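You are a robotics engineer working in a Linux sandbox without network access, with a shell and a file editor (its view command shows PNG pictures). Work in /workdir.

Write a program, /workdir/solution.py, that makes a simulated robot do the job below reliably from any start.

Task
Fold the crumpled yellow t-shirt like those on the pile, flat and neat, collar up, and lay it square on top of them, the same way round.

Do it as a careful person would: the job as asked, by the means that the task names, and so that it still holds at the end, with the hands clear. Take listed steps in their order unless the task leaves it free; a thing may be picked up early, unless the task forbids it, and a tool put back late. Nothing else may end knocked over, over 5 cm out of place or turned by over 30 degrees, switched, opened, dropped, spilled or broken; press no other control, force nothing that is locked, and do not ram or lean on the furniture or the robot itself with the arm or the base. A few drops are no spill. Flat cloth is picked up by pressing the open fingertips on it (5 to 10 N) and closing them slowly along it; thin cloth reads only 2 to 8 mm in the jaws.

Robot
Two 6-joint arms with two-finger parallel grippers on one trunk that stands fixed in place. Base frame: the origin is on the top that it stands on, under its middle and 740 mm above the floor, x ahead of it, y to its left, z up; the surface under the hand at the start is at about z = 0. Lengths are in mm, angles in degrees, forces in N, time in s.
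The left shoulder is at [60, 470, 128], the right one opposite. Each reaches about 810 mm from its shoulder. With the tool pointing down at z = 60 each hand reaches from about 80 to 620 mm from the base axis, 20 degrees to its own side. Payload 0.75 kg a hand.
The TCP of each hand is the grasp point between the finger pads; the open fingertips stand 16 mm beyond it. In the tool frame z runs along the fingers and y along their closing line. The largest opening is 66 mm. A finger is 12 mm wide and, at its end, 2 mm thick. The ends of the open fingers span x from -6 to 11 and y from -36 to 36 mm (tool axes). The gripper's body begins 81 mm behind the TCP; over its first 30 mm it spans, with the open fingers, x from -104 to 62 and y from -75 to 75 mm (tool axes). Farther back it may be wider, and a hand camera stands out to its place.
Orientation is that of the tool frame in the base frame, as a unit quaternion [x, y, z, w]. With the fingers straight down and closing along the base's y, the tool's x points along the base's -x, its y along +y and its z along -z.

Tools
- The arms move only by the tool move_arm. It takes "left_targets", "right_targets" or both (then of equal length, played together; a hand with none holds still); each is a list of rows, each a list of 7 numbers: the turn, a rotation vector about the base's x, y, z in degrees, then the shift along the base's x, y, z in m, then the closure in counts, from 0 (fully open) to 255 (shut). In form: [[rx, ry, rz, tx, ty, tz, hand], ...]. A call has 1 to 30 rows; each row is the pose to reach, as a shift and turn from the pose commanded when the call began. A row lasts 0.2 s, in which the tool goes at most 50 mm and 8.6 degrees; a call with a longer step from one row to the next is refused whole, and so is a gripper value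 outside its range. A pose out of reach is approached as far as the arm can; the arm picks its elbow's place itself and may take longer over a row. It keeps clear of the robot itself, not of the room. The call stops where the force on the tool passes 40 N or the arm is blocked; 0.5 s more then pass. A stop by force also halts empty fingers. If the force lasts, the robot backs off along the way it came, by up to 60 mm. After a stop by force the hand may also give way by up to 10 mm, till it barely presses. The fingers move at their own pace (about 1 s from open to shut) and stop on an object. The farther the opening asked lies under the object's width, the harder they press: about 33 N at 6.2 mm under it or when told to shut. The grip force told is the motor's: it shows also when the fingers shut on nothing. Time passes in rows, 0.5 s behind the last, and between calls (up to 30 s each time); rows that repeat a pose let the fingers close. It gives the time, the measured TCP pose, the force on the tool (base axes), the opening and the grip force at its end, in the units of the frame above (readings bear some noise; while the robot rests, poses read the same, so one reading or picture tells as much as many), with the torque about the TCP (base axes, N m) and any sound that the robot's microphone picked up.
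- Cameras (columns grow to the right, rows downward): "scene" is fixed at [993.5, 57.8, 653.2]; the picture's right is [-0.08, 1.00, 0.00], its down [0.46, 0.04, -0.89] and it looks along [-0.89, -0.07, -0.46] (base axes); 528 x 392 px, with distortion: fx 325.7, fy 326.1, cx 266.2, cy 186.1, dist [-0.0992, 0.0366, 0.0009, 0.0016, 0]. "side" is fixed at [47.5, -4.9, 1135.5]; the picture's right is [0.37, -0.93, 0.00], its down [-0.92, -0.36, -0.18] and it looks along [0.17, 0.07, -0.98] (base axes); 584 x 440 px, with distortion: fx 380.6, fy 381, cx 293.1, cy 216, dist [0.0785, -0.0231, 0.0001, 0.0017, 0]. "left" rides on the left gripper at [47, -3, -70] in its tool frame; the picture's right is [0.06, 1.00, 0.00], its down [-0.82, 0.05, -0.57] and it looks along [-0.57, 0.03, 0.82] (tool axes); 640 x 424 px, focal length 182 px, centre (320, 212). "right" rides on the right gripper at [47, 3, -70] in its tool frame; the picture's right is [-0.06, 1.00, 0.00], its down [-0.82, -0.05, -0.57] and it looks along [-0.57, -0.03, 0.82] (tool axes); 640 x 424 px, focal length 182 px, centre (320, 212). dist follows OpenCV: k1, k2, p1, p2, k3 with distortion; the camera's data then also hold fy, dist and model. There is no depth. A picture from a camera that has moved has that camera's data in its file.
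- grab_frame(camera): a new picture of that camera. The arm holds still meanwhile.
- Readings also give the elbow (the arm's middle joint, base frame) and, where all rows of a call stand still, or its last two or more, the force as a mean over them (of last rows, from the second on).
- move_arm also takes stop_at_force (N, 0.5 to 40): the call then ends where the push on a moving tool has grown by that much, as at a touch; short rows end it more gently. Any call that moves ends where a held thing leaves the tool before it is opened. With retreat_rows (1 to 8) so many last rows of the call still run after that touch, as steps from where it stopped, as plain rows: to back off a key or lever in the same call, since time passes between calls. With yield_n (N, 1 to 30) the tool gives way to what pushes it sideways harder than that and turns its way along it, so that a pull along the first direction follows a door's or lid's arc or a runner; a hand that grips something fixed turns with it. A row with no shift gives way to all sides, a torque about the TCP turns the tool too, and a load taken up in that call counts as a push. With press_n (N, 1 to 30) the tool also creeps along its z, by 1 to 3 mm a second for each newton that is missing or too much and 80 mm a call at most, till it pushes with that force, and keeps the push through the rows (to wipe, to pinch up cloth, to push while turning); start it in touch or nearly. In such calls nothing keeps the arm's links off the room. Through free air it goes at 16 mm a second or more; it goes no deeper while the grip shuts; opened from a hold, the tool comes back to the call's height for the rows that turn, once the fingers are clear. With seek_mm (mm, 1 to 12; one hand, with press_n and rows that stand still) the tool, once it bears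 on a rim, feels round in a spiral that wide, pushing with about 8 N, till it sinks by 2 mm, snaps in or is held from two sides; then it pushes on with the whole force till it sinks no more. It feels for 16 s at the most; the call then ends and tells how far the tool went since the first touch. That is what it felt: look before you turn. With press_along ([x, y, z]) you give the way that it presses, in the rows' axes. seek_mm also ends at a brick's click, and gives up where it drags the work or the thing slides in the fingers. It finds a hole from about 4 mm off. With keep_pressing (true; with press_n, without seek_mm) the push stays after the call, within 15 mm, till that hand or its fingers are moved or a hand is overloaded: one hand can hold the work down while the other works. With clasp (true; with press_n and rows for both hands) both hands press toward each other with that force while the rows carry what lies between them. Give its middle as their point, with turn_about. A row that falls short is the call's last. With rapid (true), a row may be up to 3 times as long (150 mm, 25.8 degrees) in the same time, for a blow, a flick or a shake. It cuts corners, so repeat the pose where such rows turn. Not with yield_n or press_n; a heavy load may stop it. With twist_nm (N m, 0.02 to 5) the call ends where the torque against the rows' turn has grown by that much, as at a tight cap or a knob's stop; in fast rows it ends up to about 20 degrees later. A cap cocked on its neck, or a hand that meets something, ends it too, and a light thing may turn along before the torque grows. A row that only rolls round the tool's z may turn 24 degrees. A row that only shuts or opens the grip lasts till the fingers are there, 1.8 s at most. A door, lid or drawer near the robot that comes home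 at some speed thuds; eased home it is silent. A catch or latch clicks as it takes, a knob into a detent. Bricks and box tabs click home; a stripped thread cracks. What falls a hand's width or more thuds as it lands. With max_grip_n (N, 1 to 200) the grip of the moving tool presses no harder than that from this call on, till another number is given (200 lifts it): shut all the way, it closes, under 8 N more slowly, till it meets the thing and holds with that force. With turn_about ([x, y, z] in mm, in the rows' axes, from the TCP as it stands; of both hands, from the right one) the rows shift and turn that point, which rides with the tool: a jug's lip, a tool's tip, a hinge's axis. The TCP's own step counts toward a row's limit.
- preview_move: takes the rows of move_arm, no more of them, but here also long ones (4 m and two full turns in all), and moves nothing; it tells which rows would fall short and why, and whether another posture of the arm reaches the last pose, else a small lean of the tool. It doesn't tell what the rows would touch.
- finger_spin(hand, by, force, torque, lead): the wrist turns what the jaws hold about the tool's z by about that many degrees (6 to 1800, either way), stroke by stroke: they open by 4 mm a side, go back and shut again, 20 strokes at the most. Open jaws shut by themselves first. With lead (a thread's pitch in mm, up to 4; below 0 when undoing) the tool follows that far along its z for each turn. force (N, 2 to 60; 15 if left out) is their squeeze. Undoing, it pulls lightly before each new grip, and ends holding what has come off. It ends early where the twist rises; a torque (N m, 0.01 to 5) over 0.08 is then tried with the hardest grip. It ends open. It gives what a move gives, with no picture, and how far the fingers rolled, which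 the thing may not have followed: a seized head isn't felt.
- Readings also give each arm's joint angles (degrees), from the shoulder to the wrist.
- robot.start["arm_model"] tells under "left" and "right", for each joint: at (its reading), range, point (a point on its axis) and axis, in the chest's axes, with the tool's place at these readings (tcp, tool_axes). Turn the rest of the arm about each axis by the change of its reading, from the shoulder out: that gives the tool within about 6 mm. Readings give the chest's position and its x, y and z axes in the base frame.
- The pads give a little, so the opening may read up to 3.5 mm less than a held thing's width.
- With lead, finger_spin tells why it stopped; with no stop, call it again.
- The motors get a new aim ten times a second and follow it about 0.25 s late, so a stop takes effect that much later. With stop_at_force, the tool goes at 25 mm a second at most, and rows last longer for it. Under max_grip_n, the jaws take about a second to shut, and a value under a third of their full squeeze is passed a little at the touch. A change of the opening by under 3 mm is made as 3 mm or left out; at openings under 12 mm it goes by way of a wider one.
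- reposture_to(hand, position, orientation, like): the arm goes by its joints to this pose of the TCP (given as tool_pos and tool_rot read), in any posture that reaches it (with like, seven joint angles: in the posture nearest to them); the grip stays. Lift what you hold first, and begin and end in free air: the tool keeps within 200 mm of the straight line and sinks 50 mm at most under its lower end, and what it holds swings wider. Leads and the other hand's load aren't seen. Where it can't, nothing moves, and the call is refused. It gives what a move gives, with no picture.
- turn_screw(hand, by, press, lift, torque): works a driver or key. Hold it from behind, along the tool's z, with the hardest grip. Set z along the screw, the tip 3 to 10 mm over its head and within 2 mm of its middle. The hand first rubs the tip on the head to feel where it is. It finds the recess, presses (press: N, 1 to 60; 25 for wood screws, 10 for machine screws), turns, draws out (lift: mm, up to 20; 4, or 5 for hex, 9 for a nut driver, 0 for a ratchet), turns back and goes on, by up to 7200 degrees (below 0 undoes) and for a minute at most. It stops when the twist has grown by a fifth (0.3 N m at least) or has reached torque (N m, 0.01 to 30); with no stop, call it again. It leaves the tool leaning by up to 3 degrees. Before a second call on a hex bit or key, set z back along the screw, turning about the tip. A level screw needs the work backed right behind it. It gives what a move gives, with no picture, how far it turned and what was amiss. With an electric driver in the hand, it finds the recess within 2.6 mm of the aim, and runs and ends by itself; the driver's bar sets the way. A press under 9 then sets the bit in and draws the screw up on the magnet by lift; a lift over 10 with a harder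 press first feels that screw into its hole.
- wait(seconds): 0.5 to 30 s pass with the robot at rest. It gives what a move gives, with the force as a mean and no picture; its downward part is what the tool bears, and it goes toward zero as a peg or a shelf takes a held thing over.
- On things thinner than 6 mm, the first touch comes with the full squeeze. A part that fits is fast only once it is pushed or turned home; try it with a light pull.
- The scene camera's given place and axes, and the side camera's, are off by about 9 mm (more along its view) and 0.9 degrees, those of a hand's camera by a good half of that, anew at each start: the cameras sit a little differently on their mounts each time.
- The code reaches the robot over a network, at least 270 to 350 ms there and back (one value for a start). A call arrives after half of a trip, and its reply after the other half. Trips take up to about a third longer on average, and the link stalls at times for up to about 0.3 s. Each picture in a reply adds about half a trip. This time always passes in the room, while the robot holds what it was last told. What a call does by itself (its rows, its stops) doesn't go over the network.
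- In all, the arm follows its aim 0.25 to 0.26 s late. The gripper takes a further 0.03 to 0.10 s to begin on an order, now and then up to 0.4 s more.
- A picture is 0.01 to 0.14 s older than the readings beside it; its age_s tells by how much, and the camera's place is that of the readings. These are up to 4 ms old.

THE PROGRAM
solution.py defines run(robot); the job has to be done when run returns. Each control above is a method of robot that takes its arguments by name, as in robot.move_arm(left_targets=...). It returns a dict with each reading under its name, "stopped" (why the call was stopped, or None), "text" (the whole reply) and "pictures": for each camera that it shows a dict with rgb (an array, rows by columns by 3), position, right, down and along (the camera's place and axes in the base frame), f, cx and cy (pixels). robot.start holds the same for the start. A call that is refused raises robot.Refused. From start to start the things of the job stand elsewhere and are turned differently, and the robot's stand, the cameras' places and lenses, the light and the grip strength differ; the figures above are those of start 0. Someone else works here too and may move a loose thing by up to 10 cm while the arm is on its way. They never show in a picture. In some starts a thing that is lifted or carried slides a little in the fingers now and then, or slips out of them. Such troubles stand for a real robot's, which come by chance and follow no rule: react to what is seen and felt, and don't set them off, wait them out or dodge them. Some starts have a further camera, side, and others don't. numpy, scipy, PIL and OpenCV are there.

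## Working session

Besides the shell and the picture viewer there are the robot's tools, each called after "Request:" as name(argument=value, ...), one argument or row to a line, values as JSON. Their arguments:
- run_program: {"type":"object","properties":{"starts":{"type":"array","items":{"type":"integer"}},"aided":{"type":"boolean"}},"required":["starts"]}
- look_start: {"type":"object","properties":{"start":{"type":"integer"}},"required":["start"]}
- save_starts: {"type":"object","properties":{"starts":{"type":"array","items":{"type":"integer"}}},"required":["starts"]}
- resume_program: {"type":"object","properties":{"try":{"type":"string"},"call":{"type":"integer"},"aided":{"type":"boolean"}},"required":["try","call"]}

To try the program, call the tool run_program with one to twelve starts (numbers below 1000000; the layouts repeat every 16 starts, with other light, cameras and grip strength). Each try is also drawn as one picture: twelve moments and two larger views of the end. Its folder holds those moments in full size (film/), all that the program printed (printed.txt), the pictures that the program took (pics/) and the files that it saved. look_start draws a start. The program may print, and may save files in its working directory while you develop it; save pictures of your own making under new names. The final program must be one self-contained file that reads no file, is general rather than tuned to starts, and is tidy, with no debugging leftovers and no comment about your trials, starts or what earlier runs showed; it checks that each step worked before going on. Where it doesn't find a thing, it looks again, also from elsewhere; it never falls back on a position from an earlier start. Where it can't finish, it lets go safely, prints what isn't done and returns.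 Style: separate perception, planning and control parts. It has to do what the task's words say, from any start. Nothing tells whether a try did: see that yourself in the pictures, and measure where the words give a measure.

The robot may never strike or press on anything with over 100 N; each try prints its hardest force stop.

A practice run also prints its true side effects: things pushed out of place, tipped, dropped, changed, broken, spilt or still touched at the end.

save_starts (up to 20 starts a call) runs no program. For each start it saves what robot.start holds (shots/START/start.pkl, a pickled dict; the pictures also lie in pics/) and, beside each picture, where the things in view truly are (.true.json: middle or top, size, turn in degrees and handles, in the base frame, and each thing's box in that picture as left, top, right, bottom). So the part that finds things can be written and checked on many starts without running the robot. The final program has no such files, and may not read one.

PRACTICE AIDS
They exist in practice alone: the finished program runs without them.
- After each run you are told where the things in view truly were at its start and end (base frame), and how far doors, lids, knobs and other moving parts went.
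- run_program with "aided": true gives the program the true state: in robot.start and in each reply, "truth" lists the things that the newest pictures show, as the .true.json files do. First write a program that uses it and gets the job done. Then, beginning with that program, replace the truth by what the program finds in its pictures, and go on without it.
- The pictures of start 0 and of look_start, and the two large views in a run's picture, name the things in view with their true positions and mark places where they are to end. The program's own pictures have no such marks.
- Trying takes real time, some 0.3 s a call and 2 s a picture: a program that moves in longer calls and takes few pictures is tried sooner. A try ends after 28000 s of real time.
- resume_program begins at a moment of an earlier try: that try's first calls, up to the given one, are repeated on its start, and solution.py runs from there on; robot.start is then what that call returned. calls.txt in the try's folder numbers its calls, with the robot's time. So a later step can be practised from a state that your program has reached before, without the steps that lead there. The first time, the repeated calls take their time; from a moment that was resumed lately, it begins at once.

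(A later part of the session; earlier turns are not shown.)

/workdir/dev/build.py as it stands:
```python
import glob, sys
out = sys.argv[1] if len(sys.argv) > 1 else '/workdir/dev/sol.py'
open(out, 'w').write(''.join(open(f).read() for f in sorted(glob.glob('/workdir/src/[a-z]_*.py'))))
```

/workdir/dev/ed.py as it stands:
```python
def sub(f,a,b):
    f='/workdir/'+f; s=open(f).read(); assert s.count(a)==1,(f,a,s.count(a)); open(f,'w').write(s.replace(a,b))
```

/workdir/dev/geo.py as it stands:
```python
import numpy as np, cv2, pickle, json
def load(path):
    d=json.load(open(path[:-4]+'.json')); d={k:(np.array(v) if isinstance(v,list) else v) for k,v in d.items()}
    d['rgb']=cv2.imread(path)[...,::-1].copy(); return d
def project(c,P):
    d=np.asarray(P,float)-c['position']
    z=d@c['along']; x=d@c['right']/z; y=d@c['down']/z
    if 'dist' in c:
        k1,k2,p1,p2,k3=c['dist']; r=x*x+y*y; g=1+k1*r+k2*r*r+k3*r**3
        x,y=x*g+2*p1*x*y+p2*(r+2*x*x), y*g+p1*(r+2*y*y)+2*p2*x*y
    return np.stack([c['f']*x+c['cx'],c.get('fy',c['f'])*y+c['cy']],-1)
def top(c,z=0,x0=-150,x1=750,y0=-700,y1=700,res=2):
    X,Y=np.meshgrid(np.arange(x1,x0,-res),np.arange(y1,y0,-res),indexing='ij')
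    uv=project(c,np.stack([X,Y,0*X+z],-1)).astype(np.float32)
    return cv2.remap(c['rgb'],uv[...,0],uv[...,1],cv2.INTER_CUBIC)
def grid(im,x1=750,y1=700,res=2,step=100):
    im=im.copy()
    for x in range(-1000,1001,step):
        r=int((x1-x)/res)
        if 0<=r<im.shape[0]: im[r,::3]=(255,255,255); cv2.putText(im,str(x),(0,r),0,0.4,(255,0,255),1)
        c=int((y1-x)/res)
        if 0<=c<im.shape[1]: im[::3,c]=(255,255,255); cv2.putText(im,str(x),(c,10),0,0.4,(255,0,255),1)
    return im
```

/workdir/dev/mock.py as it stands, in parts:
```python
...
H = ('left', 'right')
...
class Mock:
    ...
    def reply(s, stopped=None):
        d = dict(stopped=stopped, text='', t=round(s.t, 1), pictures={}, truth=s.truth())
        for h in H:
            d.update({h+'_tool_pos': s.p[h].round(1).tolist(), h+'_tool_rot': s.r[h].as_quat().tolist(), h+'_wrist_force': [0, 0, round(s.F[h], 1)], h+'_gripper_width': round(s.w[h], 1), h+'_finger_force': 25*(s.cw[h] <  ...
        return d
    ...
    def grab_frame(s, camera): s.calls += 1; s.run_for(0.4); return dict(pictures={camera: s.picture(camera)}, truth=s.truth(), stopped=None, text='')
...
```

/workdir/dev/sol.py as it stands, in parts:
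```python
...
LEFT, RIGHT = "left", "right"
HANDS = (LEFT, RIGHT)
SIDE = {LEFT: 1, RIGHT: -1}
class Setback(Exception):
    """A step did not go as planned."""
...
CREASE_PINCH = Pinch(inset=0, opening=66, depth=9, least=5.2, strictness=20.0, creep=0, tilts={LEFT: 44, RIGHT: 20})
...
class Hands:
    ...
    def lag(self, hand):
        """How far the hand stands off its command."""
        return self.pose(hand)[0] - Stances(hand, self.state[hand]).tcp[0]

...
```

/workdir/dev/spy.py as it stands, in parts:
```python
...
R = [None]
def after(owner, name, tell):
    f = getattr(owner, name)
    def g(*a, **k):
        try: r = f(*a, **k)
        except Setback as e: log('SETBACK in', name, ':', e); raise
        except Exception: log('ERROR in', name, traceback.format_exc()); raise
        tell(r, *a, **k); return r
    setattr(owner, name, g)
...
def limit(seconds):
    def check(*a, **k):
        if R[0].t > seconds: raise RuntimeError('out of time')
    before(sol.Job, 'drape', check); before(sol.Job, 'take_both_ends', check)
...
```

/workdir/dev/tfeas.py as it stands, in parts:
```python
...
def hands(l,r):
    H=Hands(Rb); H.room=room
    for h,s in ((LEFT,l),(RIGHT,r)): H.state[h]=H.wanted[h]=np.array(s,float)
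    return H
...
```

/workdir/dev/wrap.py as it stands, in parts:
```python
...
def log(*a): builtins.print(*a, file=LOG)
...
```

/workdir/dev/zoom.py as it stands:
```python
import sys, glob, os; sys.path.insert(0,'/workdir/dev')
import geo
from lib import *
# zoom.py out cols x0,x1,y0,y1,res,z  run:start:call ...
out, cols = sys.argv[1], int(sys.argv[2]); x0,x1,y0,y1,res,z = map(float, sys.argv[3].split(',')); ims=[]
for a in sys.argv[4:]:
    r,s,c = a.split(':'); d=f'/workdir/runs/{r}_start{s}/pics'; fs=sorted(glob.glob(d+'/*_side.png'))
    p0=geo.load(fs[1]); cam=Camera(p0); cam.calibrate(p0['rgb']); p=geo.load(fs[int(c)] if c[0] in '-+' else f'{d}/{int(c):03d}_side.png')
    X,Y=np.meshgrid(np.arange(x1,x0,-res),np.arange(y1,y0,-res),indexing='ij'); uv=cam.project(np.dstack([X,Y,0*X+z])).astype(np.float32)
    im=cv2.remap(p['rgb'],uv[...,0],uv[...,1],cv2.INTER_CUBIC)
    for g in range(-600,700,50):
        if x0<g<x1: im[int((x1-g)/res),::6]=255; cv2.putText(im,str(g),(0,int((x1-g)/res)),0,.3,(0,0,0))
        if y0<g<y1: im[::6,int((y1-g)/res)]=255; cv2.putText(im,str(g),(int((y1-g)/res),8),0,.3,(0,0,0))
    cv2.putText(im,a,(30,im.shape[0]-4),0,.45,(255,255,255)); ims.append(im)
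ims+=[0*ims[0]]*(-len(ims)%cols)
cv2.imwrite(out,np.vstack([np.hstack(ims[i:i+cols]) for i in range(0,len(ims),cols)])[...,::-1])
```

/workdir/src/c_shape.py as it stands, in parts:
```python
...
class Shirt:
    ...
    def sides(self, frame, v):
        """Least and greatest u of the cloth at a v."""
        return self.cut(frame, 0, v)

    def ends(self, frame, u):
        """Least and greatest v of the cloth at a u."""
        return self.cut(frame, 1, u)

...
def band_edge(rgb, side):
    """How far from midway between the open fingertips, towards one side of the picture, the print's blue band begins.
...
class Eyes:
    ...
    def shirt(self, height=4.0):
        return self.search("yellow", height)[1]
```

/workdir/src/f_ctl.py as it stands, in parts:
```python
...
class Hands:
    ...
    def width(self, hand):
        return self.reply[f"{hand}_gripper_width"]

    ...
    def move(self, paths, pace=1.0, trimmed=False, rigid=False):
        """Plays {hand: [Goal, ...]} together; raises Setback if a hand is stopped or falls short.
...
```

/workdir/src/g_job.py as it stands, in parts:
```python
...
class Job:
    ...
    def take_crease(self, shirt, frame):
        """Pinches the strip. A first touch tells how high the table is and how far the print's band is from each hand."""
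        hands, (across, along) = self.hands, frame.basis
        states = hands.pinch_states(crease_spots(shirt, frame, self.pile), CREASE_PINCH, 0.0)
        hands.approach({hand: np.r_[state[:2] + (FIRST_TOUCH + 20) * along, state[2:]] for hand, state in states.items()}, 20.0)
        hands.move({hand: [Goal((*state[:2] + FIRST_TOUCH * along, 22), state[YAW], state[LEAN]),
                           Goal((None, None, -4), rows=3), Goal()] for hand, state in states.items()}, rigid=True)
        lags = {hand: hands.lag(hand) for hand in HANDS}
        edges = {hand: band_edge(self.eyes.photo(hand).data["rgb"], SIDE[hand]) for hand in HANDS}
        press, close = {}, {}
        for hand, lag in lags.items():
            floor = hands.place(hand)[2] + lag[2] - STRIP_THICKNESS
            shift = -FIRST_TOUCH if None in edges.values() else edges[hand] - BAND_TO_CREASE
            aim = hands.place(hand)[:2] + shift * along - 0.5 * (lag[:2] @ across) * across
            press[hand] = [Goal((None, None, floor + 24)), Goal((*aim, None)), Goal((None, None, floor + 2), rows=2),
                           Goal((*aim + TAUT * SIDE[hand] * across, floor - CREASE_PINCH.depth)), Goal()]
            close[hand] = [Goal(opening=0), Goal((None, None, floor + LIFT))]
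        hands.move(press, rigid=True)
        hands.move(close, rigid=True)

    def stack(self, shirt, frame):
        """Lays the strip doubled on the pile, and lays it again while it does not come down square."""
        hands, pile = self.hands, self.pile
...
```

```bash
cd /workdir; python3 - <<'E'
import sys; sys.path.insert(0,'dev')
from ed import sub
sub('src/g_job.py','''        hands.move(close, rigid=True)
''','''        hands.move(close, rigid=True)
        if min(hands.width(hand) for hand in HANDS) < CREASE_PINCH.least:
            raise Setback("the fingers did not catch all of the strip's layers")
''')
E
cat > dev/v17.py <<'E'
import sys; sys.path.insert(0, '/workdir/dev')
from spy import *
limit(125)
sol.STRICT_ATTEMPTS, sol.LENIENT_ATTEMPTS = 0, 1
sol.CREASE_PINCH = CREASE_PINCH._replace(least=1)
def pics(*names):
    for n in names: R[0].grab_frame(camera=n)
def tell(n, H):
    out = []
    for h in HANDS: out += ['|', H.state[h][:6], 'lag', H.lag(h), 'F', np.array(H.reply[h+'_wrist_force']), H.width(h)]
    log(n, *out)
def moved(r, H, paths, *a, **k):
    who = sys._getframe(2).f_code.co_name
    if who == 'take_crease':
        tell(who.upper(), H)
        if len(paths[LEFT]) == 5:
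            log('CHECK', *[sol.band_edge(R[0].grab_frame(camera=h)['pictures'][h]['rgb'], SIDE[h]) for h in HANDS])
    if who == 'stack': tell('BRUSH', H)
def carried(r, H, paths, *a, **k):
    if sys._getframe(2).f_code.co_name == 'stack': tell('CARRY', H)
after(sol.Hands, 'move', moved)
after(sol.Hands, 'carry', carried)
after(sol, 'band_edge', lambda r, *a: log('EDGE', r))
def bedded(r, bed, shirt, pile):
    aside = np.mean([shirt.sides(pile.frame, v) for v in (45, 55, 65)])
    beyond = np.median([shirt.ends(pile.frame, aside + u)[1] for u in range(-40, 41, 10)]) - pile.size[1] / 2
    log('BED', bed.origin, round(bed.axis, 1), 'aside %.1f beyond %.1f' % (aside, beyond), 'sides', *[shirt.sides(pile.frame, v) for v in (20, 55, 80)], 'next', r and (r.origin, round(r.axis, 1)))
after(sol, 'better_bed', bedded)
after(sol.Job, 'stack', lambda *a: pics('scene'))
E
python3 dev/build.py; (time python3 dev/mock.py 16 dev/v17.py "flat=(330,100,10,True)") 2>&1 | grep -v -E 'overstretch|MOCK reach' | tail; grep -v '^  #' mock/m_start16/log.txt | cut -c1-260
```

```text
Not done: the shirt is not the pile's size
mock 16 sim 136 real 72

real	1m12.071s
user	1m11.804s
sys	0m0.524s
LOOK carry_out area 1392
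PILE red [ 133. -254.] 1.5 [178. 217.] 62
LOOK spread area 1391
PINCH left [113. 199.] (8, 30, 3, 0.7, 1.0, 10, {'left': 0, 'right': 0}) dev -5 lean [0. 0.] held 3.0 at [113. 199.  15.]
LOOK take_both_ends area 665
PINCH right [245.  65.] (12, 34, 3, 0.7, 0.6, 10, {'left': 0, 'right': 0}) dev 5 lean [0. 0.] held 3.0 at [245.  65.  15.]
LOOK open_out area 884
PINCH left [225. 212.] (12, 34, 3, 0.7, 0.6, 10, {'left': 0, 'right': 0}) dev -5 lean [0. 0.] held 3.0 at [225. 212.  15.]
LOOK open_out area 1121
PINCH left [180. 237.] (0, 34, 5, 0.7, 0.2, 6, {'left': 0, 'right': 0}) dev -25 lean [0. 0.] held 3.5 at [180. 237.  15.]
PINCH right [197. -47.] (0, 34, 5, 0.7, 0.2, 6, {'left': 0, 'right': 0}) dev 25 lean [0. 0.] held 3.5 at [197. -47.  15.]
LOOK spread area 1367
FLAT [91. 21.] 12 W [-155.  155.] [-155.  155.] neck [  0. 422.] u [-223.   -2.] [221. 419.]
FOLD -1 84 spots [-88.  -0.] [-87. 400.] ends [-88.  20.] [-87. 399.]
PINCH right [129. -61.] (20, 44, 5, 2.6, 2.0, 0, {'left': 0, 'right': 0}) dev 5 lean [0. 0.] held 3.5 at [129. -61.  15.]
PINCH left [481.  13.] (20, 44, 5, 2.6, 2.0, 0, {'left': 0, 'right': 0}) dev -10 lean [16.  1.] held 4.0 at [481.  13.  15.]
LOOK tuck area 1110
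FOLD 1 84 spots [55.  4.] [ 68. 404.] ends [55. 26.] [ 67. 409.]
PINCH right [104.  80.] (20, 44, 5, 2.6, 2.0, 0, {'left': 0, 'right': 0}) dev 5 lean [0. 0.] held 3.5 at [104.  81.  15.]
PINCH left [454. 165.] (20, 44, 5, 2.6, 2.0, 0, {'left': 0, 'right': 0}) dev -5 lean [0. 0.] held 4.0 at [454. 165.  15.]
LOOK tuck area 749
STRIP [113.  19.] 11 [-87.  87.] [-89.  90.] [-93.  91.] [-93.  94.] [-92.  96.] neck [ 30. 419.] ["the collar is not in the strip's middle"]
PILE red [ 133. -254.] 1.6 [177. 216.] 64
TAKE_CREASE | [309.  96.  -4. -79.   9. -43.] lag [0. 0. 8.] F [ 0.  0. 16.] 66.0 | [324.  20.  -4. 101.  -6.  31.] lag [ 0. -0.  7.] F [ 0.  0. 14.] 66.0
EDGE None
EDGE None
TAKE_CREASE | [296.  97.  -9. -79.   9. -43.] lag [-0.  0. 14.] F [ 0.  0. 27.] 66.0 | [312.  15. -10. 101.  -6.  31.] lag [ 0.  0. 14.] F [ 0.  0. 29.] 66.0
EDGE None
EDGE None
CHECK None None
TAKE_CREASE | [296.  97.  15. -79.   9. -43.] lag [-0.  0. -0.] F [0 0 0] 9.0 | [312.  15.  14. 101.  -6.  31.] lag [ 0. -0. -0.] F [0 0 0] 8.0
CARRY | [ 279. -205.  292. -111.   33.  -55.] lag [ 0.  1. -0.] F [0 0 0] 9.0 | [ 281. -294.  291.  109.   36.   45.] lag [ 0.  1. -0.] F [0 0 0] 8.0
CARRY | [ 276. -206.  259. -107.   28.  -54.] lag [0. 0. 0.] F [0 0 0] 9.0 | [ 278. -295.  258.  106.   30.   43.] lag [0. 0. 0.] F [0 0 0] 8.0
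CARRY | [ 236. -206.  243. -102.   21.  -53.] lag [0. 0. 0.] F [0 0 0] 9.0 | [ 238. -295.  242.  102.   22.   42.] lag [ 0. -0.  0.] F [0 0 0] 8.0
CARRY | [ 158. -208.  181.  -94.   10.  -48.] lag [0. 0. 0.] F [0 0 0] 9.0 | [ 161. -298.  180.   96.    9.   32.] lag [0. 0. 0.] F [0 0 0] 8.0
CARRY | [  80. -210.  117.  -88.   -4.  -49.] lag [ 1. -0.  0.] F [0 0 0] 9.0 | [  83. -300.  116.   92.   -1.   22.] lag [ 0. -0.  0.] F [0 0 0] 8.0
CARRY | [  46. -211.   83.  -88.  -14.  -49.] lag [0. 0. 0.] F [0 0 0] 9.0 | [  49. -301.   82.   92.   -1.   22.] lag [0. 0. 0.] F [0 0 0] 8.0
LOOK stack area 272
BED [  25. -257.] 1.6 aside -9.3 beyond -6.8 sides [-118.   62.] [-101.   80.] [-83.  34.] next (array([  32., -256.]), np.float64(4.7))
CARRY | [ 279. -205.  292. -111.   33.  -55.] lag [-0. -0.  0.] F [0 0 0] 9.0 | [ 281. -294.  291.  109.   36.   45.] lag [-0. -0.  0.] F [0 0 0] 8.0
CARRY | [ 280. -191.  259. -104.   31.  -53.] lag [-0. -0.  0.] F [0 0 0] 9.0 | [ 287. -280.  258.  109.   28.   45.] lag [-0. -0.  0.] F [0 0 0] 8.0
CARRY | [ 239. -194.  243.  -99.   24.  -52.] lag [ 0. -0.  0.] F [0 0 0] 9.0 | [ 247. -284.  242.  105.   20.   43.] lag [0. 0. 0.] F [0 0 0] 8.0
CARRY | [ 162. -201.  181.  -91.   13.  -47.] lag [1. 0. 0.] F [0 0 0] 9.0 | [ 170. -290.  180.   99.    7.   37.] lag [ 0. -0.  0.] F [0 0 0] 8.0
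CARRY | [  84. -207.  117.  -85.   -1.  -44.] lag [0. 0. 0.] F [0 0 0] 9.0 | [  92. -296.  116.   95.   -8.   27.] lag [1. 0. 0.] F [0 0 0] 8.0
CARRY | [  51. -210.   83.  -85.  -11.  -49.] lag [0. 0. 0.] F [0 0 0] 9.0 | [  58. -299.   82.   95.   -3.   22.] lag [ 0. -0.  0.] F [0 0 0] 8.0
LOOK stack area 256
BED [  32. -256.] 4.7 aside -3.2 beyond -10.0 sides [-108.   67.] [-94.  79.] [-69.  76.] next None
BRUSH | [  17. -213.  144.  -85.  -21.  -44.] lag [ 0.  0. -1.] F [0 0 0] 30.0 | [  24. -302.  142.   95.    7.   27.] lag [ 0. -0. -1.] F [0 0 0] 30.0
PILE yellow [ 126. -254.] -1.3 [228. 240.] 72
RESULT [-1. -7.] -3 [228. 240.] 0.88 neck [ 10. 120.] rise 8 ["the shirt is not the pile's size"]
ATTEMPT ["the shirt is not the pile's size"]
END ["the shirt is not the pile's size"]
```

```bash
cd /workdir; cp dev/v17.py solution.py
```

```text
(no output)
```

Request:
run_program(
  starts=[16,29,18,19,20,21,22,23,24,25,26,27],
  aided=true,
)

```text
start 16: the program ran to its end; ended at 150 s after 63 calls; force stops 0; side effects: none; picture: runs/017_start16/film.png
truly, at the start (base frame, mm): yellow t-shirt middle [162.0, 74.0, 22.0], its own corners (two of the hem, then the upper outer ends) [[109.0, 58.0, 3.0], [167.0, 79.0, 2.0], [186.0, 8.0, 1.0], [135.0, 194.0, 2.0]], the middle of its top edge [213.0, 102.0, 2.0], 22% lying open; flat washing basket middle [485.0, -390.0, 38.0], turned 0.0 degrees; folded red t-shirt middle [135.0, -251.0, 52.0], turned -90.0 degrees; folded white t-shirt middle [143.0, -245.0, 31.0], turned -89.0 degrees; orange middle [575.0, -170.0, 35.0], turned -90.0 degrees; folded teal t-shirt middle [135.0, -253.0, 10.0], turned -91.0 degrees; mug middle [565.0, 590.0, 48.0], turned 110.0 degrees
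truly, at the end (base frame, mm): yellow t-shirt middle [123.0, -256.0, 76.0], its own corners (two of the hem, then the upper outer ends) [[212.0, -245.0, 75.0], [211.0, -289.0, 70.0], [180.0, -215.0, 76.0], [187.0, -293.0, 78.0]], the middle of its top edge [235.0, -243.0, 64.0], 27% lying open; folded red t-shirt middle [135.0, -253.0, 52.0], turned -90.0 degrees; folded white t-shirt middle [143.0, -245.0, 31.0], turned -89.0 degrees; folded teal t-shirt middle [135.0, -254.0, 10.0], turned -91.0 degrees; mug middle [565.0, 590.0, 48.0], turned 110.0 degrees; flat washing basket middle [485.0, -390.0, 38.0], turned 0.0 degrees
Not done: the shirt is not folded and stacked; the left hand fell short

start 29: the program ran to its end; ended at 147 s after 63 calls; force stops 0; side effects: none; picture: runs/017_start29/film.png
truly, at the start (base frame, mm): yellow t-shirt middle [133.0, 158.0, 22.0], its own corners (two of the hem, then the upper outer ends) [[86.0, 128.0, 3.0], [136.0, 164.0, 2.0], [174.0, 101.0, 1.0], [74.0, 266.0, 2.0]], the middle of its top edge [174.0, 199.0, 2.0], 22% lying open; flat washing basket middle [485.0, -390.0, 38.0], turned 0.0 degrees; folded red t-shirt middle [135.0, -251.0, 52.0], turned -90.0 degrees; folded white t-shirt middle [143.0, -245.0, 31.0], turned -89.0 degrees; orange middle [575.0, -170.0, 35.0], turned -90.0 degrees; mug middle [565.0, 590.0, 48.0], turned 110.0 degrees; folded teal t-shirt middle [135.0, -253.0, 10.0], turned -91.0 degrees
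truly, at the end (base frame, mm): yellow t-shirt middle [127.0, -257.0, 75.0], its own corners (two of the hem, then the upper outer ends) [[231.0, -181.0, 74.0], [226.0, -281.0, 67.0], [169.0, -227.0, 69.0], [181.0, -277.0, 82.0]], the middle of its top edge [231.0, -250.0, 64.0], 28% lying open; folded red t-shirt middle [135.0, -253.0, 52.0], turned -90.0 degrees; folded white t-shirt middle [143.0, -245.0, 31.0], turned -89.0 degrees; folded teal t-shirt middle [135.0, -253.0, 10.0], turned -91.0 degrees; mug middle [565.0, 590.0, 48.0], turned 110.0 degrees; flat washing basket middle [485.0, -390.0, 38.0], turned 0.0 degrees
Not done: the shirt is not folded and stacked; the left hand fell short

start 18: the program ran to its end; ended at 147 s after 67 calls; force stops 0; side effects: none; picture: runs/017_start18/film.png
truly, at the start (base frame, mm): yellow t-shirt middle [161.0, 77.0, 22.0], its own corners (two of the hem, then the upper outer ends) [[105.0, 74.0, 3.0], [167.0, 81.0, 2.0], [168.0, 7.0, 1.0], [162.0, 200.0, 2.0]], the middle of its top edge [216.0, 93.0, 2.0], 22% lying open; flat washing basket middle [485.0, -390.0, 38.0], turned 0.0 degrees; folded red t-shirt middle [135.0, -251.0, 52.0], turned -90.0 degrees; folded white t-shirt middle [143.0, -245.0, 31.0], turned -89.0 degrees; orange middle [575.0, -170.0, 35.0], turned -90.0 degrees; folded teal t-shirt middle [135.0, -253.0, 10.0], turned -91.0 degrees
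truly, at the end (base frame, mm): yellow t-shirt middle [117.0, -252.0, 76.0], its own corners (two of the hem, then the upper outer ends) [[219.0, -173.0, 68.0], [211.0, -303.0, 67.0], [170.0, -258.0, 76.0], [192.0, -233.0, 71.0]], the middle of its top edge [234.0, -260.0, 64.0], 30% lying open; flat washing basket middle [485.0, -390.0, 38.0], turned 0.0 degrees; mug middle [565.0, 590.0, 48.0], turned 110.0 degrees; folded red t-shirt middle [135.0, -251.0, 52.0], turned -90.0 degrees; folded white t-shirt middle [143.0, -245.0, 31.0], turned -89.0 degrees; folded teal t-shirt middle [135.0, -253.0, 10.0], turned -91.0 degrees
Not done: the shirt is not the pile's size

start 19: the program ran to its end; ended at 176 s after 79 calls; force stops 0; side effects: none; picture: runs/017_start19/film.png
truly, at the start (base frame, mm): yellow t-shirt middle [145.0, 144.0, 22.0], its own corners (two of the hem, then the upper outer ends) [[89.0, 143.0, 3.0], [151.0, 148.0, 2.0], [150.0, 74.0, 1.0], [150.0, 267.0, 2.0]], the middle of its top edge [201.0, 158.0, 2.0], 22% lying open; flat washing basket middle [485.0, -390.0, 38.0], turned 0.0 degrees; folded red t-shirt middle [135.0, -251.0, 52.0], turned -90.0 degrees; folded white t-shirt middle [143.0, -245.0, 31.0], turned -89.0 degrees; orange middle [575.0, -170.0, 35.0], turned -90.0 degrees; folded teal t-shirt middle [135.0, -253.0, 10.0], turned -91.0 degrees; mug middle [565.0, 590.0, 48.0], turned 110.0 degrees
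truly, at the end (base frame, mm): yellow t-shirt middle [135.0, -259.0, 76.0], its own corners (two of the hem, then the upper outer ends) [[227.0, -242.0, 79.0], [231.0, -286.0, 68.0], [177.0, -205.0, 74.0], [195.0, -292.0, 76.0]], the middle of its top edge [247.0, -260.0, 65.0], 26% lying open; flat washing basket middle [485.0, -390.0, 38.0], turned 0.0 degrees; mug middle [565.0, 590.0, 48.0], turned 110.0 degrees; folded red t-shirt middle [135.0, -256.0, 52.0], turned -90.0 degrees; folded white t-shirt middle [143.0, -246.0, 31.0], turned -89.0 degrees; folded teal t-shirt middle [135.0, -254.0, 10.0], turned -91.0 degrees
The shirt lies folded on the pile.

start 20: the program ran to its end; ended at 145 s after 65 calls; force stops 0; side effects: none; picture: runs/017_start20/film.png
truly, at the start (base frame, mm): yellow t-shirt middle [217.0, 75.0, 22.0], its own corners (two of the hem, then the upper outer ends) [[162.0, 74.0, 3.0], [224.0, 79.0, 2.0], [223.0, 5.0, 1.0], [224.0, 198.0, 2.0]], the middle of its top edge [274.0, 89.0, 2.0], 22% lying open; flat washing basket middle [485.0, -390.0, 38.0], turned 0.0 degrees; folded red t-shirt middle [135.0, -251.0, 52.0], turned -90.0 degrees; folded white t-shirt middle [143.0, -245.0, 31.0], turned -89.0 degrees; orange middle [575.0, -170.0, 35.0], turned -90.0 degrees; folded teal t-shirt middle [135.0, -253.0, 10.0], turned -91.0 degrees
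truly, at the end (base frame, mm): yellow t-shirt middle [108.0, -261.0, 74.0], its own corners (two of the hem, then the upper outer ends) [[215.0, -192.0, 68.0], [218.0, -317.0, 71.0], [165.0, -221.0, 70.0], [155.0, -294.0, 78.0]], the middle of its top edge [215.0, -272.0, 67.0], 28% lying open; flat washing basket middle [485.0, -390.0, 38.0], turned 0.0 degrees; mug middle [565.0, 590.0, 48.0], turned 110.0 degrees; folded red t-shirt middle [135.0, -251.0, 52.0], turned -90.0 degrees; folded white t-shirt middle [143.0, -245.0, 31.0], turned -89.0 degrees; folded teal t-shirt middle [135.0, -253.0, 10.0], turned -91.0 degrees
Not done: the shirt's edges are off the pile's

start 21: the program ran to its end; ended at 149 s after 72 calls; force stops 0; side effects: none; picture: runs/017_start21/film.png
truly, at the start (base frame, mm): yellow t-shirt middle [184.0, 84.0, 22.0], its own corners (two of the hem, then the upper outer ends) [[137.0, 54.0, 3.0], [187.0, 90.0, 2.0], [225.0, 27.0, 1.0], [125.0, 192.0, 2.0]], the middle of its top edge [225.0, 125.0, 2.0], 22% lying open; flat washing basket middle [485.0, -390.0, 38.0], turned 0.0 degrees; folded red t-shirt middle [135.0, -251.0, 52.0], turned -90.0 degrees; folded white t-shirt middle [143.0, -245.0, 31.0], turned -89.0 degrees; orange middle [575.0, -170.0, 35.0], turned -90.0 degrees; folded teal t-shirt middle [135.0, -253.0, 10.0], turned -91.0 degrees
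truly, at the end (base frame, mm): yellow t-shirt middle [125.0, -253.0, 77.0], its own corners (two of the hem, then the upper outer ends) [[216.0, -196.0, 67.0], [231.0, -297.0, 68.0], [186.0, -243.0, 85.0], [196.0, -243.0, 85.0]], the middle of its top edge [238.0, -258.0, 64.0], 30% lying open; flat washing basket middle [485.0, -390.0, 38.0], turned 0.0 degrees; mug middle [565.0, 590.0, 48.0], turned 110.0 degrees; folded red t-shirt middle [135.0, -251.0, 52.0], turned -90.0 degrees; folded white t-shirt middle [143.0, -245.0, 31.0], turned -89.0 degrees; folded teal t-shirt middle [135.0, -253.0, 10.0], turned -91.0 degrees
Not done: the shirt is not the pile's size

start 22: the program ran to its end; ended at 164 s after 77 calls; force stops 0; side effects: none; picture: runs/017_start22/film.png
truly, at the start (base frame, mm): yellow t-shirt middle [166.0, 82.0, 22.0], its own corners (two of the hem, then the upper outer ends) [[111.0, 82.0, 3.0], [172.0, 86.0, 2.0], [171.0, 12.0, 1.0], [174.0, 205.0, 2.0]], the middle of its top edge [223.0, 95.0, 2.0], 22% lying open; flat washing basket middle [485.0, -390.0, 38.0], turned 0.0 degrees; folded red t-shirt middle [135.0, -251.0, 52.0], turned -90.0 degrees; folded white t-shirt middle [143.0, -245.0, 31.0], turned -89.0 degrees; orange middle [575.0, -170.0, 35.0], turned -90.0 degrees; mug middle [565.0, 590.0, 48.0], turned 110.0 degrees; folded teal t-shirt middle [135.0, -253.0, 10.0], turned -91.0 degrees
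truly, at the end (base frame, mm): yellow t-shirt middle [116.0, -261.0, 75.0], its own corners (two of the hem, then the upper outer ends) [[216.0, -224.0, 64.0], [205.0, -281.0, 67.0], [159.0, -202.0, 73.0], [199.0, -284.0, 73.0]], the middle of its top edge [231.0, -277.0, 64.0], 28% lying open; folded red t-shirt middle [134.0, -255.0, 52.0], turned -90.0 degrees; folded white t-shirt middle [142.0, -248.0, 31.0], turned -89.0 degrees; folded teal t-shirt middle [135.0, -255.0, 10.0], turned -92.0 degrees; mug middle [565.0, 590.0, 48.0], turned 110.0 degrees
Not done: the shirt is not folded and stacked; the left hand fell short

start 23: the program ran to its end; ended at 173 s after 82 calls; force stops 0; side effects: none; picture: runs/017_start23/film.png
truly, at the start (base frame, mm): yellow t-shirt middle [106.0, 149.0, 22.0], its own corners (two of the hem, then the upper outer ends) [[52.0, 139.0, 3.0], [112.0, 153.0, 2.0], [123.0, 81.0, 1.0], [92.0, 271.0, 2.0]], the middle of its top edge [159.0, 171.0, 2.0], 22% lying open; flat washing basket middle [485.0, -390.0, 38.0], turned 0.0 degrees; mug middle [565.0, 590.0, 48.0], turned 110.0 degrees; folded red t-shirt middle [135.0, -251.0, 52.0], turned -90.0 degrees; folded white t-shirt middle [143.0, -245.0, 31.0], turned -89.0 degrees; orange middle [575.0, -170.0, 35.0], turned -90.0 degrees; folded teal t-shirt middle [135.0, -253.0, 10.0], turned -91.0 degrees
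truly, at the end (base frame, mm): yellow t-shirt middle [125.0, -261.0, 76.0], its own corners (two of the hem, then the upper outer ends) [[237.0, -227.0, 64.0], [238.0, -264.0, 71.0], [163.0, -211.0, 79.0], [179.0, -307.0, 85.0]], the middle of its top edge [231.0, -291.0, 79.0], 26% lying open; flat washing basket middle [485.0, -390.0, 38.0], turned 0.0 degrees; mug middle [565.0, 590.0, 48.0], turned 110.0 degrees; folded red t-shirt middle [134.0, -256.0, 52.0], turned -91.0 degrees; folded white t-shirt middle [143.0, -246.0, 31.0], turned -89.0 degrees; folded teal t-shirt middle [135.0, -254.0, 10.0], turned -91.0 degrees
Not done: the shirt is not folded and stacked; the collar does not show at the shirt's far end

start 24: the program ran to its end; ended at 211 s after 89 calls; force stops 0; side effects: none; picture: runs/017_start24/film.png
truly, at the start (base frame, mm): yellow t-shirt middle [178.0, 84.0, 22.0], its own corners (two of the hem, then the upper outer ends) [[140.0, 44.0, 3.0], [180.0, 91.0, 2.0], [232.0, 39.0, 1.0], [95.0, 175.0, 2.0]], the middle of its top edge [208.0, 134.0, 2.0], 22% lying open; flat washing basket middle [485.0, -390.0, 38.0], turned 0.0 degrees; folded red t-shirt middle [135.0, -251.0, 52.0], turned -90.0 degrees; folded white t-shirt middle [143.0, -245.0, 31.0], turned -89.0 degrees; orange middle [575.0, -170.0, 35.0], turned -90.0 degrees; folded teal t-shirt middle [135.0, -253.0, 10.0], turned -91.0 degrees; mug middle [565.0, 590.0, 48.0], turned 110.0 degrees
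truly, at the end (base frame, mm): yellow t-shirt middle [132.0, -246.0, 76.0], its own corners (two of the hem, then the upper outer ends) [[234.0, -238.0, 75.0], [226.0, -260.0, 77.0], [173.0, -200.0, 71.0], [172.0, -278.0, 80.0]], the middle of its top edge [241.0, -263.0, 69.0], 26% lying open; folded red t-shirt middle [135.0, -251.0, 52.0], turned -90.0 degrees; folded white t-shirt middle [143.0, -245.0, 31.0], turned -89.0 degrees; folded teal t-shirt middle [135.0, -253.0, 10.0], turned -91.0 degrees; mug middle [565.0, 590.0, 48.0], turned 110.0 degrees; flat washing basket middle [485.0, -390.0, 38.0], turned 0.0 degrees
Not done: the shirt is not folded and stacked; the left hand fell short

start 25: the program ran to its end; ended at 152 s after 64 calls; force stops 0; side effects: none; picture: runs/017_start25/film.png
truly, at the start (base frame, mm): yellow t-shirt middle [158.0, 151.0, 22.0], its own corners (two of the hem, then the upper outer ends) [[105.0, 134.0, 3.0], [163.0, 156.0, 2.0], [182.0, 85.0, 1.0], [130.0, 270.0, 2.0]], the middle of its top edge [208.0, 179.0, 2.0], 22% lying open; flat washing basket middle [485.0, -390.0, 38.0], turned 0.0 degrees; mug middle [565.0, 590.0, 48.0], turned 110.0 degrees; folded red t-shirt middle [135.0, -251.0, 52.0], turned -90.0 degrees; folded white t-shirt middle [143.0, -245.0, 31.0], turned -89.0 degrees; orange middle [575.0, -170.0, 35.0], turned -90.0 degrees; folded teal t-shirt middle [135.0, -253.0, 10.0], turned -91.0 degrees
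truly, at the end (base frame, mm): yellow t-shirt middle [325.0, 94.0, 29.0], its own corners (two of the hem, then the upper outer ends) [[317.0, 144.0, 2.0], [294.0, 54.0, 1.0], [300.0, 108.0, 1.0], [327.0, 66.0, 20.0]], the middle of its top edge [371.0, 83.0, 2.0], 20% lying open; flat washing basket middle [485.0, -390.0, 38.0], turned 0.0 degrees; mug middle [565.0, 590.0, 48.0], turned 110.0 degrees; folded red t-shirt middle [134.0, -256.0, 52.0], turned -91.0 degrees; folded white t-shirt middle [143.0, -246.0, 31.0], turned -89.0 degrees; folded teal t-shirt middle [135.0, -254.0, 10.0], turned -91.0 degrees
Not done: the shirt is not folded and stacked; the left hand fell short

start 26: the program ran to its end; ended at 169 s after 79 calls; force stops 0; side effects: none; picture: runs/017_start26/film.png
truly, at the start (base frame, mm): yellow t-shirt middle [180.0, 98.0, 22.0], its own corners (two of the hem, then the upper outer ends) [[125.0, 89.0, 3.0], [185.0, 102.0, 2.0], [195.0, 29.0, 1.0], [169.0, 220.0, 2.0]], the middle of its top edge [234.0, 119.0, 2.0], 22% lying open; flat washing basket middle [485.0, -390.0, 38.0], turned 0.0 degrees; mug middle [565.0, 590.0, 48.0], turned 110.0 degrees; folded red t-shirt middle [135.0, -251.0, 52.0], turned -90.0 degrees; folded white t-shirt middle [143.0, -245.0, 31.0], turned -89.0 degrees; orange middle [575.0, -170.0, 35.0], turned -90.0 degrees; folded teal t-shirt middle [135.0, -253.0, 10.0], turned -91.0 degrees
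truly, at the end (base frame, mm): yellow t-shirt middle [126.0, -250.0, 73.0], its own corners (two of the hem, then the upper outer ends) [[233.0, -178.0, 73.0], [239.0, -331.0, 72.0], [180.0, -236.0, 67.0], [207.0, -228.0, 69.0]], the middle of its top edge [236.0, -269.0, 66.0], 31% lying open; flat washing basket middle [485.0, -390.0, 38.0], turned 0.0 degrees; mug middle [565.0, 590.0, 48.0], turned 110.0 degrees; folded red t-shirt middle [135.0, -253.0, 52.0], turned -90.0 degrees; folded white t-shirt middle [143.0, -245.0, 31.0], turned -89.0 degrees; folded teal t-shirt middle [135.0, -253.0, 10.0], turned -91.0 degrees
Not done: the shirt is not the pile's size; the shirt's edges are off the pile's

start 27: the program ran to its end; ended at 156 s after 72 calls; force stops 0; side effects: none; picture: runs/017_start27/film.png
truly, at the start (base frame, mm): yellow t-shirt middle [204.0, 130.0, 22.0], its own corners (two of the hem, then the upper outer ends) [[151.0, 112.0, 3.0], [208.0, 135.0, 2.0], [229.0, 64.0, 1.0], [173.0, 249.0, 2.0]], the middle of its top edge [253.0, 159.0, 2.0], 22% lying open; folded red t-shirt middle [135.0, -251.0, 52.0], turned -90.0 degrees; folded white t-shirt middle [143.0, -245.0, 31.0], turned -89.0 degrees; mug middle [565.0, 590.0, 48.0], turned 110.0 degrees; folded teal t-shirt middle [135.0, -253.0, 10.0], turned -91.0 degrees; orange middle [575.0, -170.0, 35.0], turned -90.0 degrees
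truly, at the end (base frame, mm): yellow t-shirt middle [129.0, -254.0, 74.0], its own corners (two of the hem, then the upper outer ends) [[234.0, -225.0, 71.0], [220.0, -284.0, 78.0], [187.0, -244.0, 71.0], [179.0, -269.0, 84.0]], the middle of its top edge [238.0, -242.0, 70.0], 29% lying open; flat washing basket middle [485.0, -390.0, 38.0], turned 0.0 degrees; mug middle [565.0, 590.0, 48.0], turned 110.0 degrees; folded red t-shirt middle [135.0, -252.0, 52.0], turned -90.0 degrees; folded white t-shirt middle [143.0, -246.0, 31.0], turned -89.0 degrees; folded teal t-shirt middle [135.0, -254.0, 10.0], turned -91.0 degrees
Not done: the shirt is not the pile's size
```

```bash
cd /workdir; for s in 16 29 18 19 20 21 22 23 24 25 26 27; do echo == $s; grep -E '^(STRIP|EDGE|CHECK|BED|RESULT|SETBACK|PILE)' runs/017_start$s/log.txt | grep -v '^EDGE' | cut -c1-200; done
```

```text
== 16
PILE red [ 132. -252.] 1.6 [178. 213.] 70
STRIP [105.  -0.] 17 [-83.  85.] [-83.  85.] [-86.  83.] [-83.  83.] [-84.  88.] neck [  8. 434.] []
PILE red [ 132. -254.] 1.0 [177. 213.] 69
CHECK 28.000000000000007 25.946428571428566
BED [  25. -256.] 1.0 aside 3.0 beyond -3.8 sides [-97.  95.] [-96. 102.] [-94. 104.] next None
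SETBACK in move : the left hand fell short
SETBACK in stack : the left hand fell short
SETBACK in fold_and_stack : the left hand fell short
SETBACK in move : the right hand fell short
SETBACK in move : the right hand fell short
== 29
PILE red [ 134. -258.] 1.1 [180. 217.] 54
STRIP [103.   9.] 13 [-90.  91.] [-87.  90.] [-87.  83.] [-84.  81.] [-82.  89.] neck [  6. 433.] []
PILE red [ 134. -261.] 1.6 [180. 217.] 53
CHECK 25.80357142857143 27.0
BED [  25. -264.] 1.6 aside -2.1 beyond 5.3 sides [-102.   64.] [-103.  101.] [-106.  104.] next None
SETBACK in move : the left hand fell short
SETBACK in stack : the left hand fell short
SETBACK in fold_and_stack : the left hand fell short
SETBACK in move : the right hand fell short
SETBACK in move : the right hand fell short
== 18
PILE red [ 133. -254.] 1.1 [180. 215.] 60
STRIP [98. 19.] 14 [-87.  82.] [-86.  87.] [-86.  86.] [-89.  88.] [-91.  91.] neck [  0. 434.] []
PILE red [ 133. -254.] 1.1 [179. 217.] 60
CHECK 28.107142857142854 26.92857142857142
BED [  25. -256.] 1.1 aside 1.7 beyond -4.7 sides [-106.  106.] [-108.  112.] [-111.  103.] next None
PILE yellow [ 124. -256.] 3.2 [211. 231.] 84
RESULT [-2. -9.] 2 [211. 231.] 0.9 neck [-14. 118.] rise 24 ["the shirt is not the pile's size"]
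== 19
PILE red [ 133. -252.] 1.3 [178. 214.] 71
STRIP [100.   7.] 15 [-79.  81.] [-80.  81.] [-81.  79.] [-78.  77.] [-77.  80.] neck [  0. 435.] []
PILE red [ 133. -257.] 1.3 [178. 215.] 70
CHECK 28.428571428571427 27.375000000000004
BED [  25. -260.] 1.3 aside -8.4 beyond -2.7 sides [-78.  78.] [-95.  79.] [-98.  81.] next (array([  28., -260.]), np.float64(4.1))
BED [  28. -260.] 4.1 aside 9.6 beyond -6.2 sides [-70.  83.] [-85. 103.] [-86. 104.] next (array([  34., -259.]), np.float64(0.9))
BED [  34. -259.] 0.9 aside -1.2 beyond 6.9 sides [-80.  86.] [-95.  91.] [-100.   94.] next None
PILE yellow [ 141. -260.] 2.4 [187. 216.] 97
RESULT [-3.  8.] 1 [187. 216.] 0.9 neck [ -4. 111.] rise 26 []
== 20
PILE red [ 137. -252.] 0.8 [179. 215.] 52
STRIP [111.  28.] 16 [-89.  91.] [-87.  87.] [-77.  77.] [-77.  75.] [-75.  78.] neck [  0. 431.] []
PILE red [ 137. -252.] 0.9 [180. 216.] 50
CHECK 25.922619047619047 23.450000000000014
BED [  29. -254.] 0.9 aside 4.1 beyond -6.5 sides [-21.  89.] [-104.   98.] [-108.  102.] next None
PILE yellow [ 117. -263.] -1.4 [208. 219.] 72
RESULT [-11. -20.] -2 [208. 219.] 0.88 neck [ -6. 111.] rise 21 ["the shirt's edges are off the pile's"]
== 21
PILE red [ 133. -252.] 1.0 [179. 215.] 67
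STRIP [100.  22.] 14 [-85.  88.] [-90.  93.] [-93.  90.] [-93.  93.] [-92.  96.] neck [ 14. 432.] []
PILE red [ 132. -252.] 0.9 [178. 215.] 67
CHECK 27.749999999999996 22.60119047619048
BED [  25. -254.] 0.9 aside -1.2 beyond -17.3 sides [-107.   97.] [-108.  105.] [-92.  81.] next (array([  40., -254.]), np.float64(1.3))
BED [  40. -254.] 1.3 aside 1.5 beyond -3.8 sides [-81.  89.] [-107.  111.] [-104.  106.] next None
PILE yellow [ 131. -255.] 3.4 [208. 217.] 96
RESULT [-3. -1.] 3 [208. 217.] 0.91 neck [-10. 111.] rise 29 ["the shirt is not the pile's size"]
== 22
PILE red [ 134. -256.] 1.1 [181. 217.] 56
STRIP [113.  10.] 19 [-80.  80.] [-78.  78.] [-75.  75.] [-67.  71.] [-74.  73.] neck [-14. 435.] ["the strip's sides are not straight"]
PILE red [ 134. -260.] 1.1 [180. 217.] 55
CHECK 26.732142857142858 27.180467091295107
BED [  25. -262.] 1.1 aside -24.6 beyond 2.5 sides [-110.   63.] [-116.   66.] [-114.   66.] next (array([  23., -262.]), np.float64(9.1))
BED [  23. -262.] 9.1 aside 10.7 beyond 3.4 sides [-83.  74.] [-88. 110.] [-86. 114.] next (array([  19., -263.]), np.float64(5.6))
BED [  19. -263.] 5.6 aside -3.6 beyond -3.1 sides [-100.   69.] [-106.   98.] [-104.   98.] next None
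SETBACK in move : the left hand fell short
SETBACK in stack : the left hand fell short
SETBACK in fold_and_stack : the left hand fell short
SETBACK in move : the right hand fell short
SETBACK in move : the right hand fell short
== 23
PILE red [ 135. -254.] 1.0 [179. 215.] 58
STRIP [99. 15.] 14 [-80.  80.] [-81.  82.] [-78.  79.] [-77.  75.] [-76.  79.] neck [ -4. 434.] []
PILE red [ 135. -260.] 0.6 [180. 216.] 56
CHECK 23.916666666666657 21.071428571428577
BED [  27. -261.] 0.6 aside -20.1 beyond -13.7 sides [-108.   72.] [-114.   70.] [-96.  68.] next (array([  40., -261.]), np.float64(7.2))
BED [  40. -261.] 7.2 aside 8.3 beyond 2.6 sides [-44.  85.] [-84.  98.] [-92. 102.] next (array([  38., -261.]), np.float64(4.5))
BED [  38. -261.] 4.5 aside 4.3 beyond 2.4 sides [-52.  35.] [-83.  88.] [-104.   86.] next None
PILE yellow [ 133. -267.] -3.6 [191. 221.] 80
SETBACK in packet_faults : the collar does not show at the shirt's far end
SETBACK in fold_and_stack : the collar does not show at the shirt's far end
== 24
PILE red [ 133. -254.] 1.0 [179. 215.] 64
STRIP [99. 22.] 15 [-80.  82.] [-80.  81.] [-80.  79.] [-80.  77.] [-77.  83.] neck [ -2. 436.] []
PILE red [ 133. -253.] 1.2 [178. 215.] 65
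CHECK 27.125 23.928571428571434
BED [  25. -256.] 1.2 aside 5.7 beyond -10.9 sides [-76.  66.] [-79.  91.] [-74.  93.] next (array([  36., -255.]), np.float64(-0.7))
BED [  36. -255.] -0.7 aside 8.4 beyond -2.0 sides [-80.  70.] [-81.  97.] [-79.  99.] next (array([  38., -255.]), np.float64(-3.5))
BED [  38. -255.] -3.5 aside 2.0 beyond 2.8 sides [-86.  58.] [-89.  93.] [-89.  95.] next None
SETBACK in move : the left hand fell short
SETBACK in stack : the left hand fell short
SETBACK in fold_and_stack : the left hand fell short
SETBACK in move : the right hand fell short
SETBACK in move : the right hand fell short
== 25
PILE red [ 134. -253.] 0.9 [180. 217.] 58
STRIP [117.  23.] 18 [-84.  85.] [-85.  83.] [-78.  81.] [-79.  78.] [-84.  77.] neck [-10. 432.] []
PILE red [ 133. -259.] 0.5 [180. 217.] 57
CHECK 27.374999999999996 2.660714285714287
BED [  25. -260.] 0.5 aside -16.3 beyond -17.6 sides [-108.   70.] [-112.   80.] [-109.   75.] next (array([  40., -260.]), np.float64(5.9))
SETBACK in move : the left hand fell short
SETBACK in carry : the left hand fell short
SETBACK in stack : the left hand fell short
SETBACK in fold_and_stack : the left hand fell short
== 26
PILE red [ 133. -253.] 1.2 [180. 215.] 63
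STRIP [104.  14.] 17 [-91.  88.] [-89.  90.] [-88.  90.] [-88.  89.] [-93.  91.] neck [ -2. 436.] []
PILE red [ 133. -254.] 1.5 [179. 215.] 63
CHECK 28.553571428571434 24.333333333333332
BED [  25. -257.] 1.5 aside -15.2 beyond -5.8 sides [-121.   79.] [-130.  100.] [-119.   97.] next (array([  31., -257.]), np.float64(6.6))
BED [  31. -257.] 6.6 aside 10.9 beyond 0.1 sides [-76.  86.] [-104.  126.] [-109.  117.] next (array([  31., -257.]), np.float64(2.9))
BED [  31. -257.] 2.9 aside -0.8 beyond -1.3 sides [-66.  78.] [-118.  115.] [-115.  111.] next None
PILE yellow [ 130. -254.] 0.3 [230. 218.] 89
RESULT [ 0. -3.] -1 [230. 218.] 0.87 neck [-18. 113.] rise 26 ["the shirt is not the pile's size", "the shirt's edges are off the pile's"]
== 27
PILE red [ 134. -255.] 1.5 [180. 216.] 61
STRIP [100.   3.] 14 [-88.  91.] [-88.  88.] [-88.  88.] [-89.  87.] [-92.  95.] neck [ 10. 432.] []
PILE red [ 134. -257.] 1.5 [180. 217.] 59
CHECK 28.547619047619044 28.499999999999996
BED [  25. -260.] 1.5 aside -1.8 beyond -12.6 sides [-111.  102.] [-113.  111.] [-102.  108.] next (array([  38., -260.]), np.float64(2.1))
BED [  38. -260.] 2.1 aside 2.2 beyond 2.4 sides [-109.   63.] [-109.  115.] [-104.  117.] next None
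PILE yellow [ 137. -260.] 1.1 [211. 223.] 78
RESULT [-3.  3.] 0 [211. 223.] 0.91 neck [ 10. 114.] rise 19 ["the shirt is not the pile's size"]
```

```bash
cd /workdir; rm -f view/*.png; python3 dev/zoom.py view/a.png 4 -20,290,-375,-125,0.9,85 $(for s in 16 29 18 19 20 21 22 23 24 25 26 27; do echo 017:$s:-1; done); tail -22 runs/017_start16/log.txt | cut -c1-230
```

```text
CARRY | [ 237. -215.  261. -102.   22.  -54.] lag [  1.  -4. -27.] F [  4. -18.   4.] 5.2 | [ 235. -288.  239.  105.   19.   54.] lag [ 3. -1.  4.] F [4. 1. 2.] 6.1
  #55 t=135.6 real=34 cpu=0.0 | l [ 156. -204.  209.] F[ 0. -8.  3.] w5.0 | r [ 157. -298.  201.] F[3. 2. 3.] w6.1 
CARRY | [ 159. -213.  201.  -94.   10.  -44.] lag [ -0.  -0. -11.] F [ 0. -8.  3.] 5.0 | [ 157. -289.  177.   96.    3.   43.] lag [2. 0. 5.] F [3. 2. 3.] 6.1
  #56 t=137.1 real=35 cpu=0.0 | l [  83. -207.  148.] F[ 0. -3.  3.] w5.0 | r [  86. -300.  138.] F[ 0. -0.  3.] w6.1 
CARRY | [  82. -218.  134.  -89.    1.  -40.] lag [ 2.  2. -5.] F [ 0. -3.  3.] 5.0 | [  80. -292.  113.   91.  -16.   34.] lag [ 1. -1.  6.] F [ 0. -0.  3.] 6.1
  #57 t=139.2 real=50 cpu=0.0 | l [  53. -210.   94.] F[  1. -16.   1.] w5.0 | r [  44. -299.   99.] F[ 0. -1. -1.] w5.2 
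CARRY | [  46. -220.   94.  -89.   -9.  -45.] lag [  4.   0. -20.] F [  1. -16.   1.] 5.0 | [  47. -291.   78.   91.    9.   29.] lag [-0. -2.  2.] F [ 0. -1. -1.] 5.2
  #58 pic [[212, -245, 75], [211, -289, 70], [180, -215, 76], [187, -293, 78]] [235.0, -244.0, 64.0] 0.25 106.0
LOOK stack area 275
BED [  25. -256.] 1.0 aside 3.0 beyond -3.8 sides [-97.  95.] [-96. 102.] [-94. 104.] next None
  #59 t=142.1 real=44 cpu=0.2 | l [  16. -211.  178.] F[-2. 14. -4.] w30.1 | r [  14. -300.  162.] F[-1.  1. -4.] w30.2 
BRUSH | [  10. -219.  164.  -89.  -24.  -40.] lag [  1.   0. -10.] F [-2. 14. -4.] 30.1 | [  14. -291.  142.   91.    9.   39.] lag [ 3. -2. -1.] F [-1.  1. -4.] 30.2
  #60 t=144.6 real=4 cpu=0.3 | l [ 70. -68. 177.] F[ 2. -9.  0.] w30.1 | r [  69. -344.  172.] F[-1.  1. -2.] w30.2 
SETBACK in move : the left hand fell short
SETBACK in stack : the left hand fell short
SETBACK in fold_and_stack : the left hand fell short
  #61 t=147.4 real=4 cpu=0.1 | l [300. 542. 250.] F[-4. -1. -3.] w66.1 
  #62 t=148.8 real=2 cpu=0.0 | r [  69. -346.  173.] F[-1. -2. -5.] w66.1 
SETBACK in move : the right hand fell short
  #63 t=150.2 real=2 cpu=0.1 | l [302. 544. 251.] F[-4. -1. -1.] w66.1 | r [  71. -346.  174.] F[-1. -2. -5.] w66.1 
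SETBACK in move : the right hand fell short
END ['the shirt is not folded and stacked', 'the left hand fell short']
```

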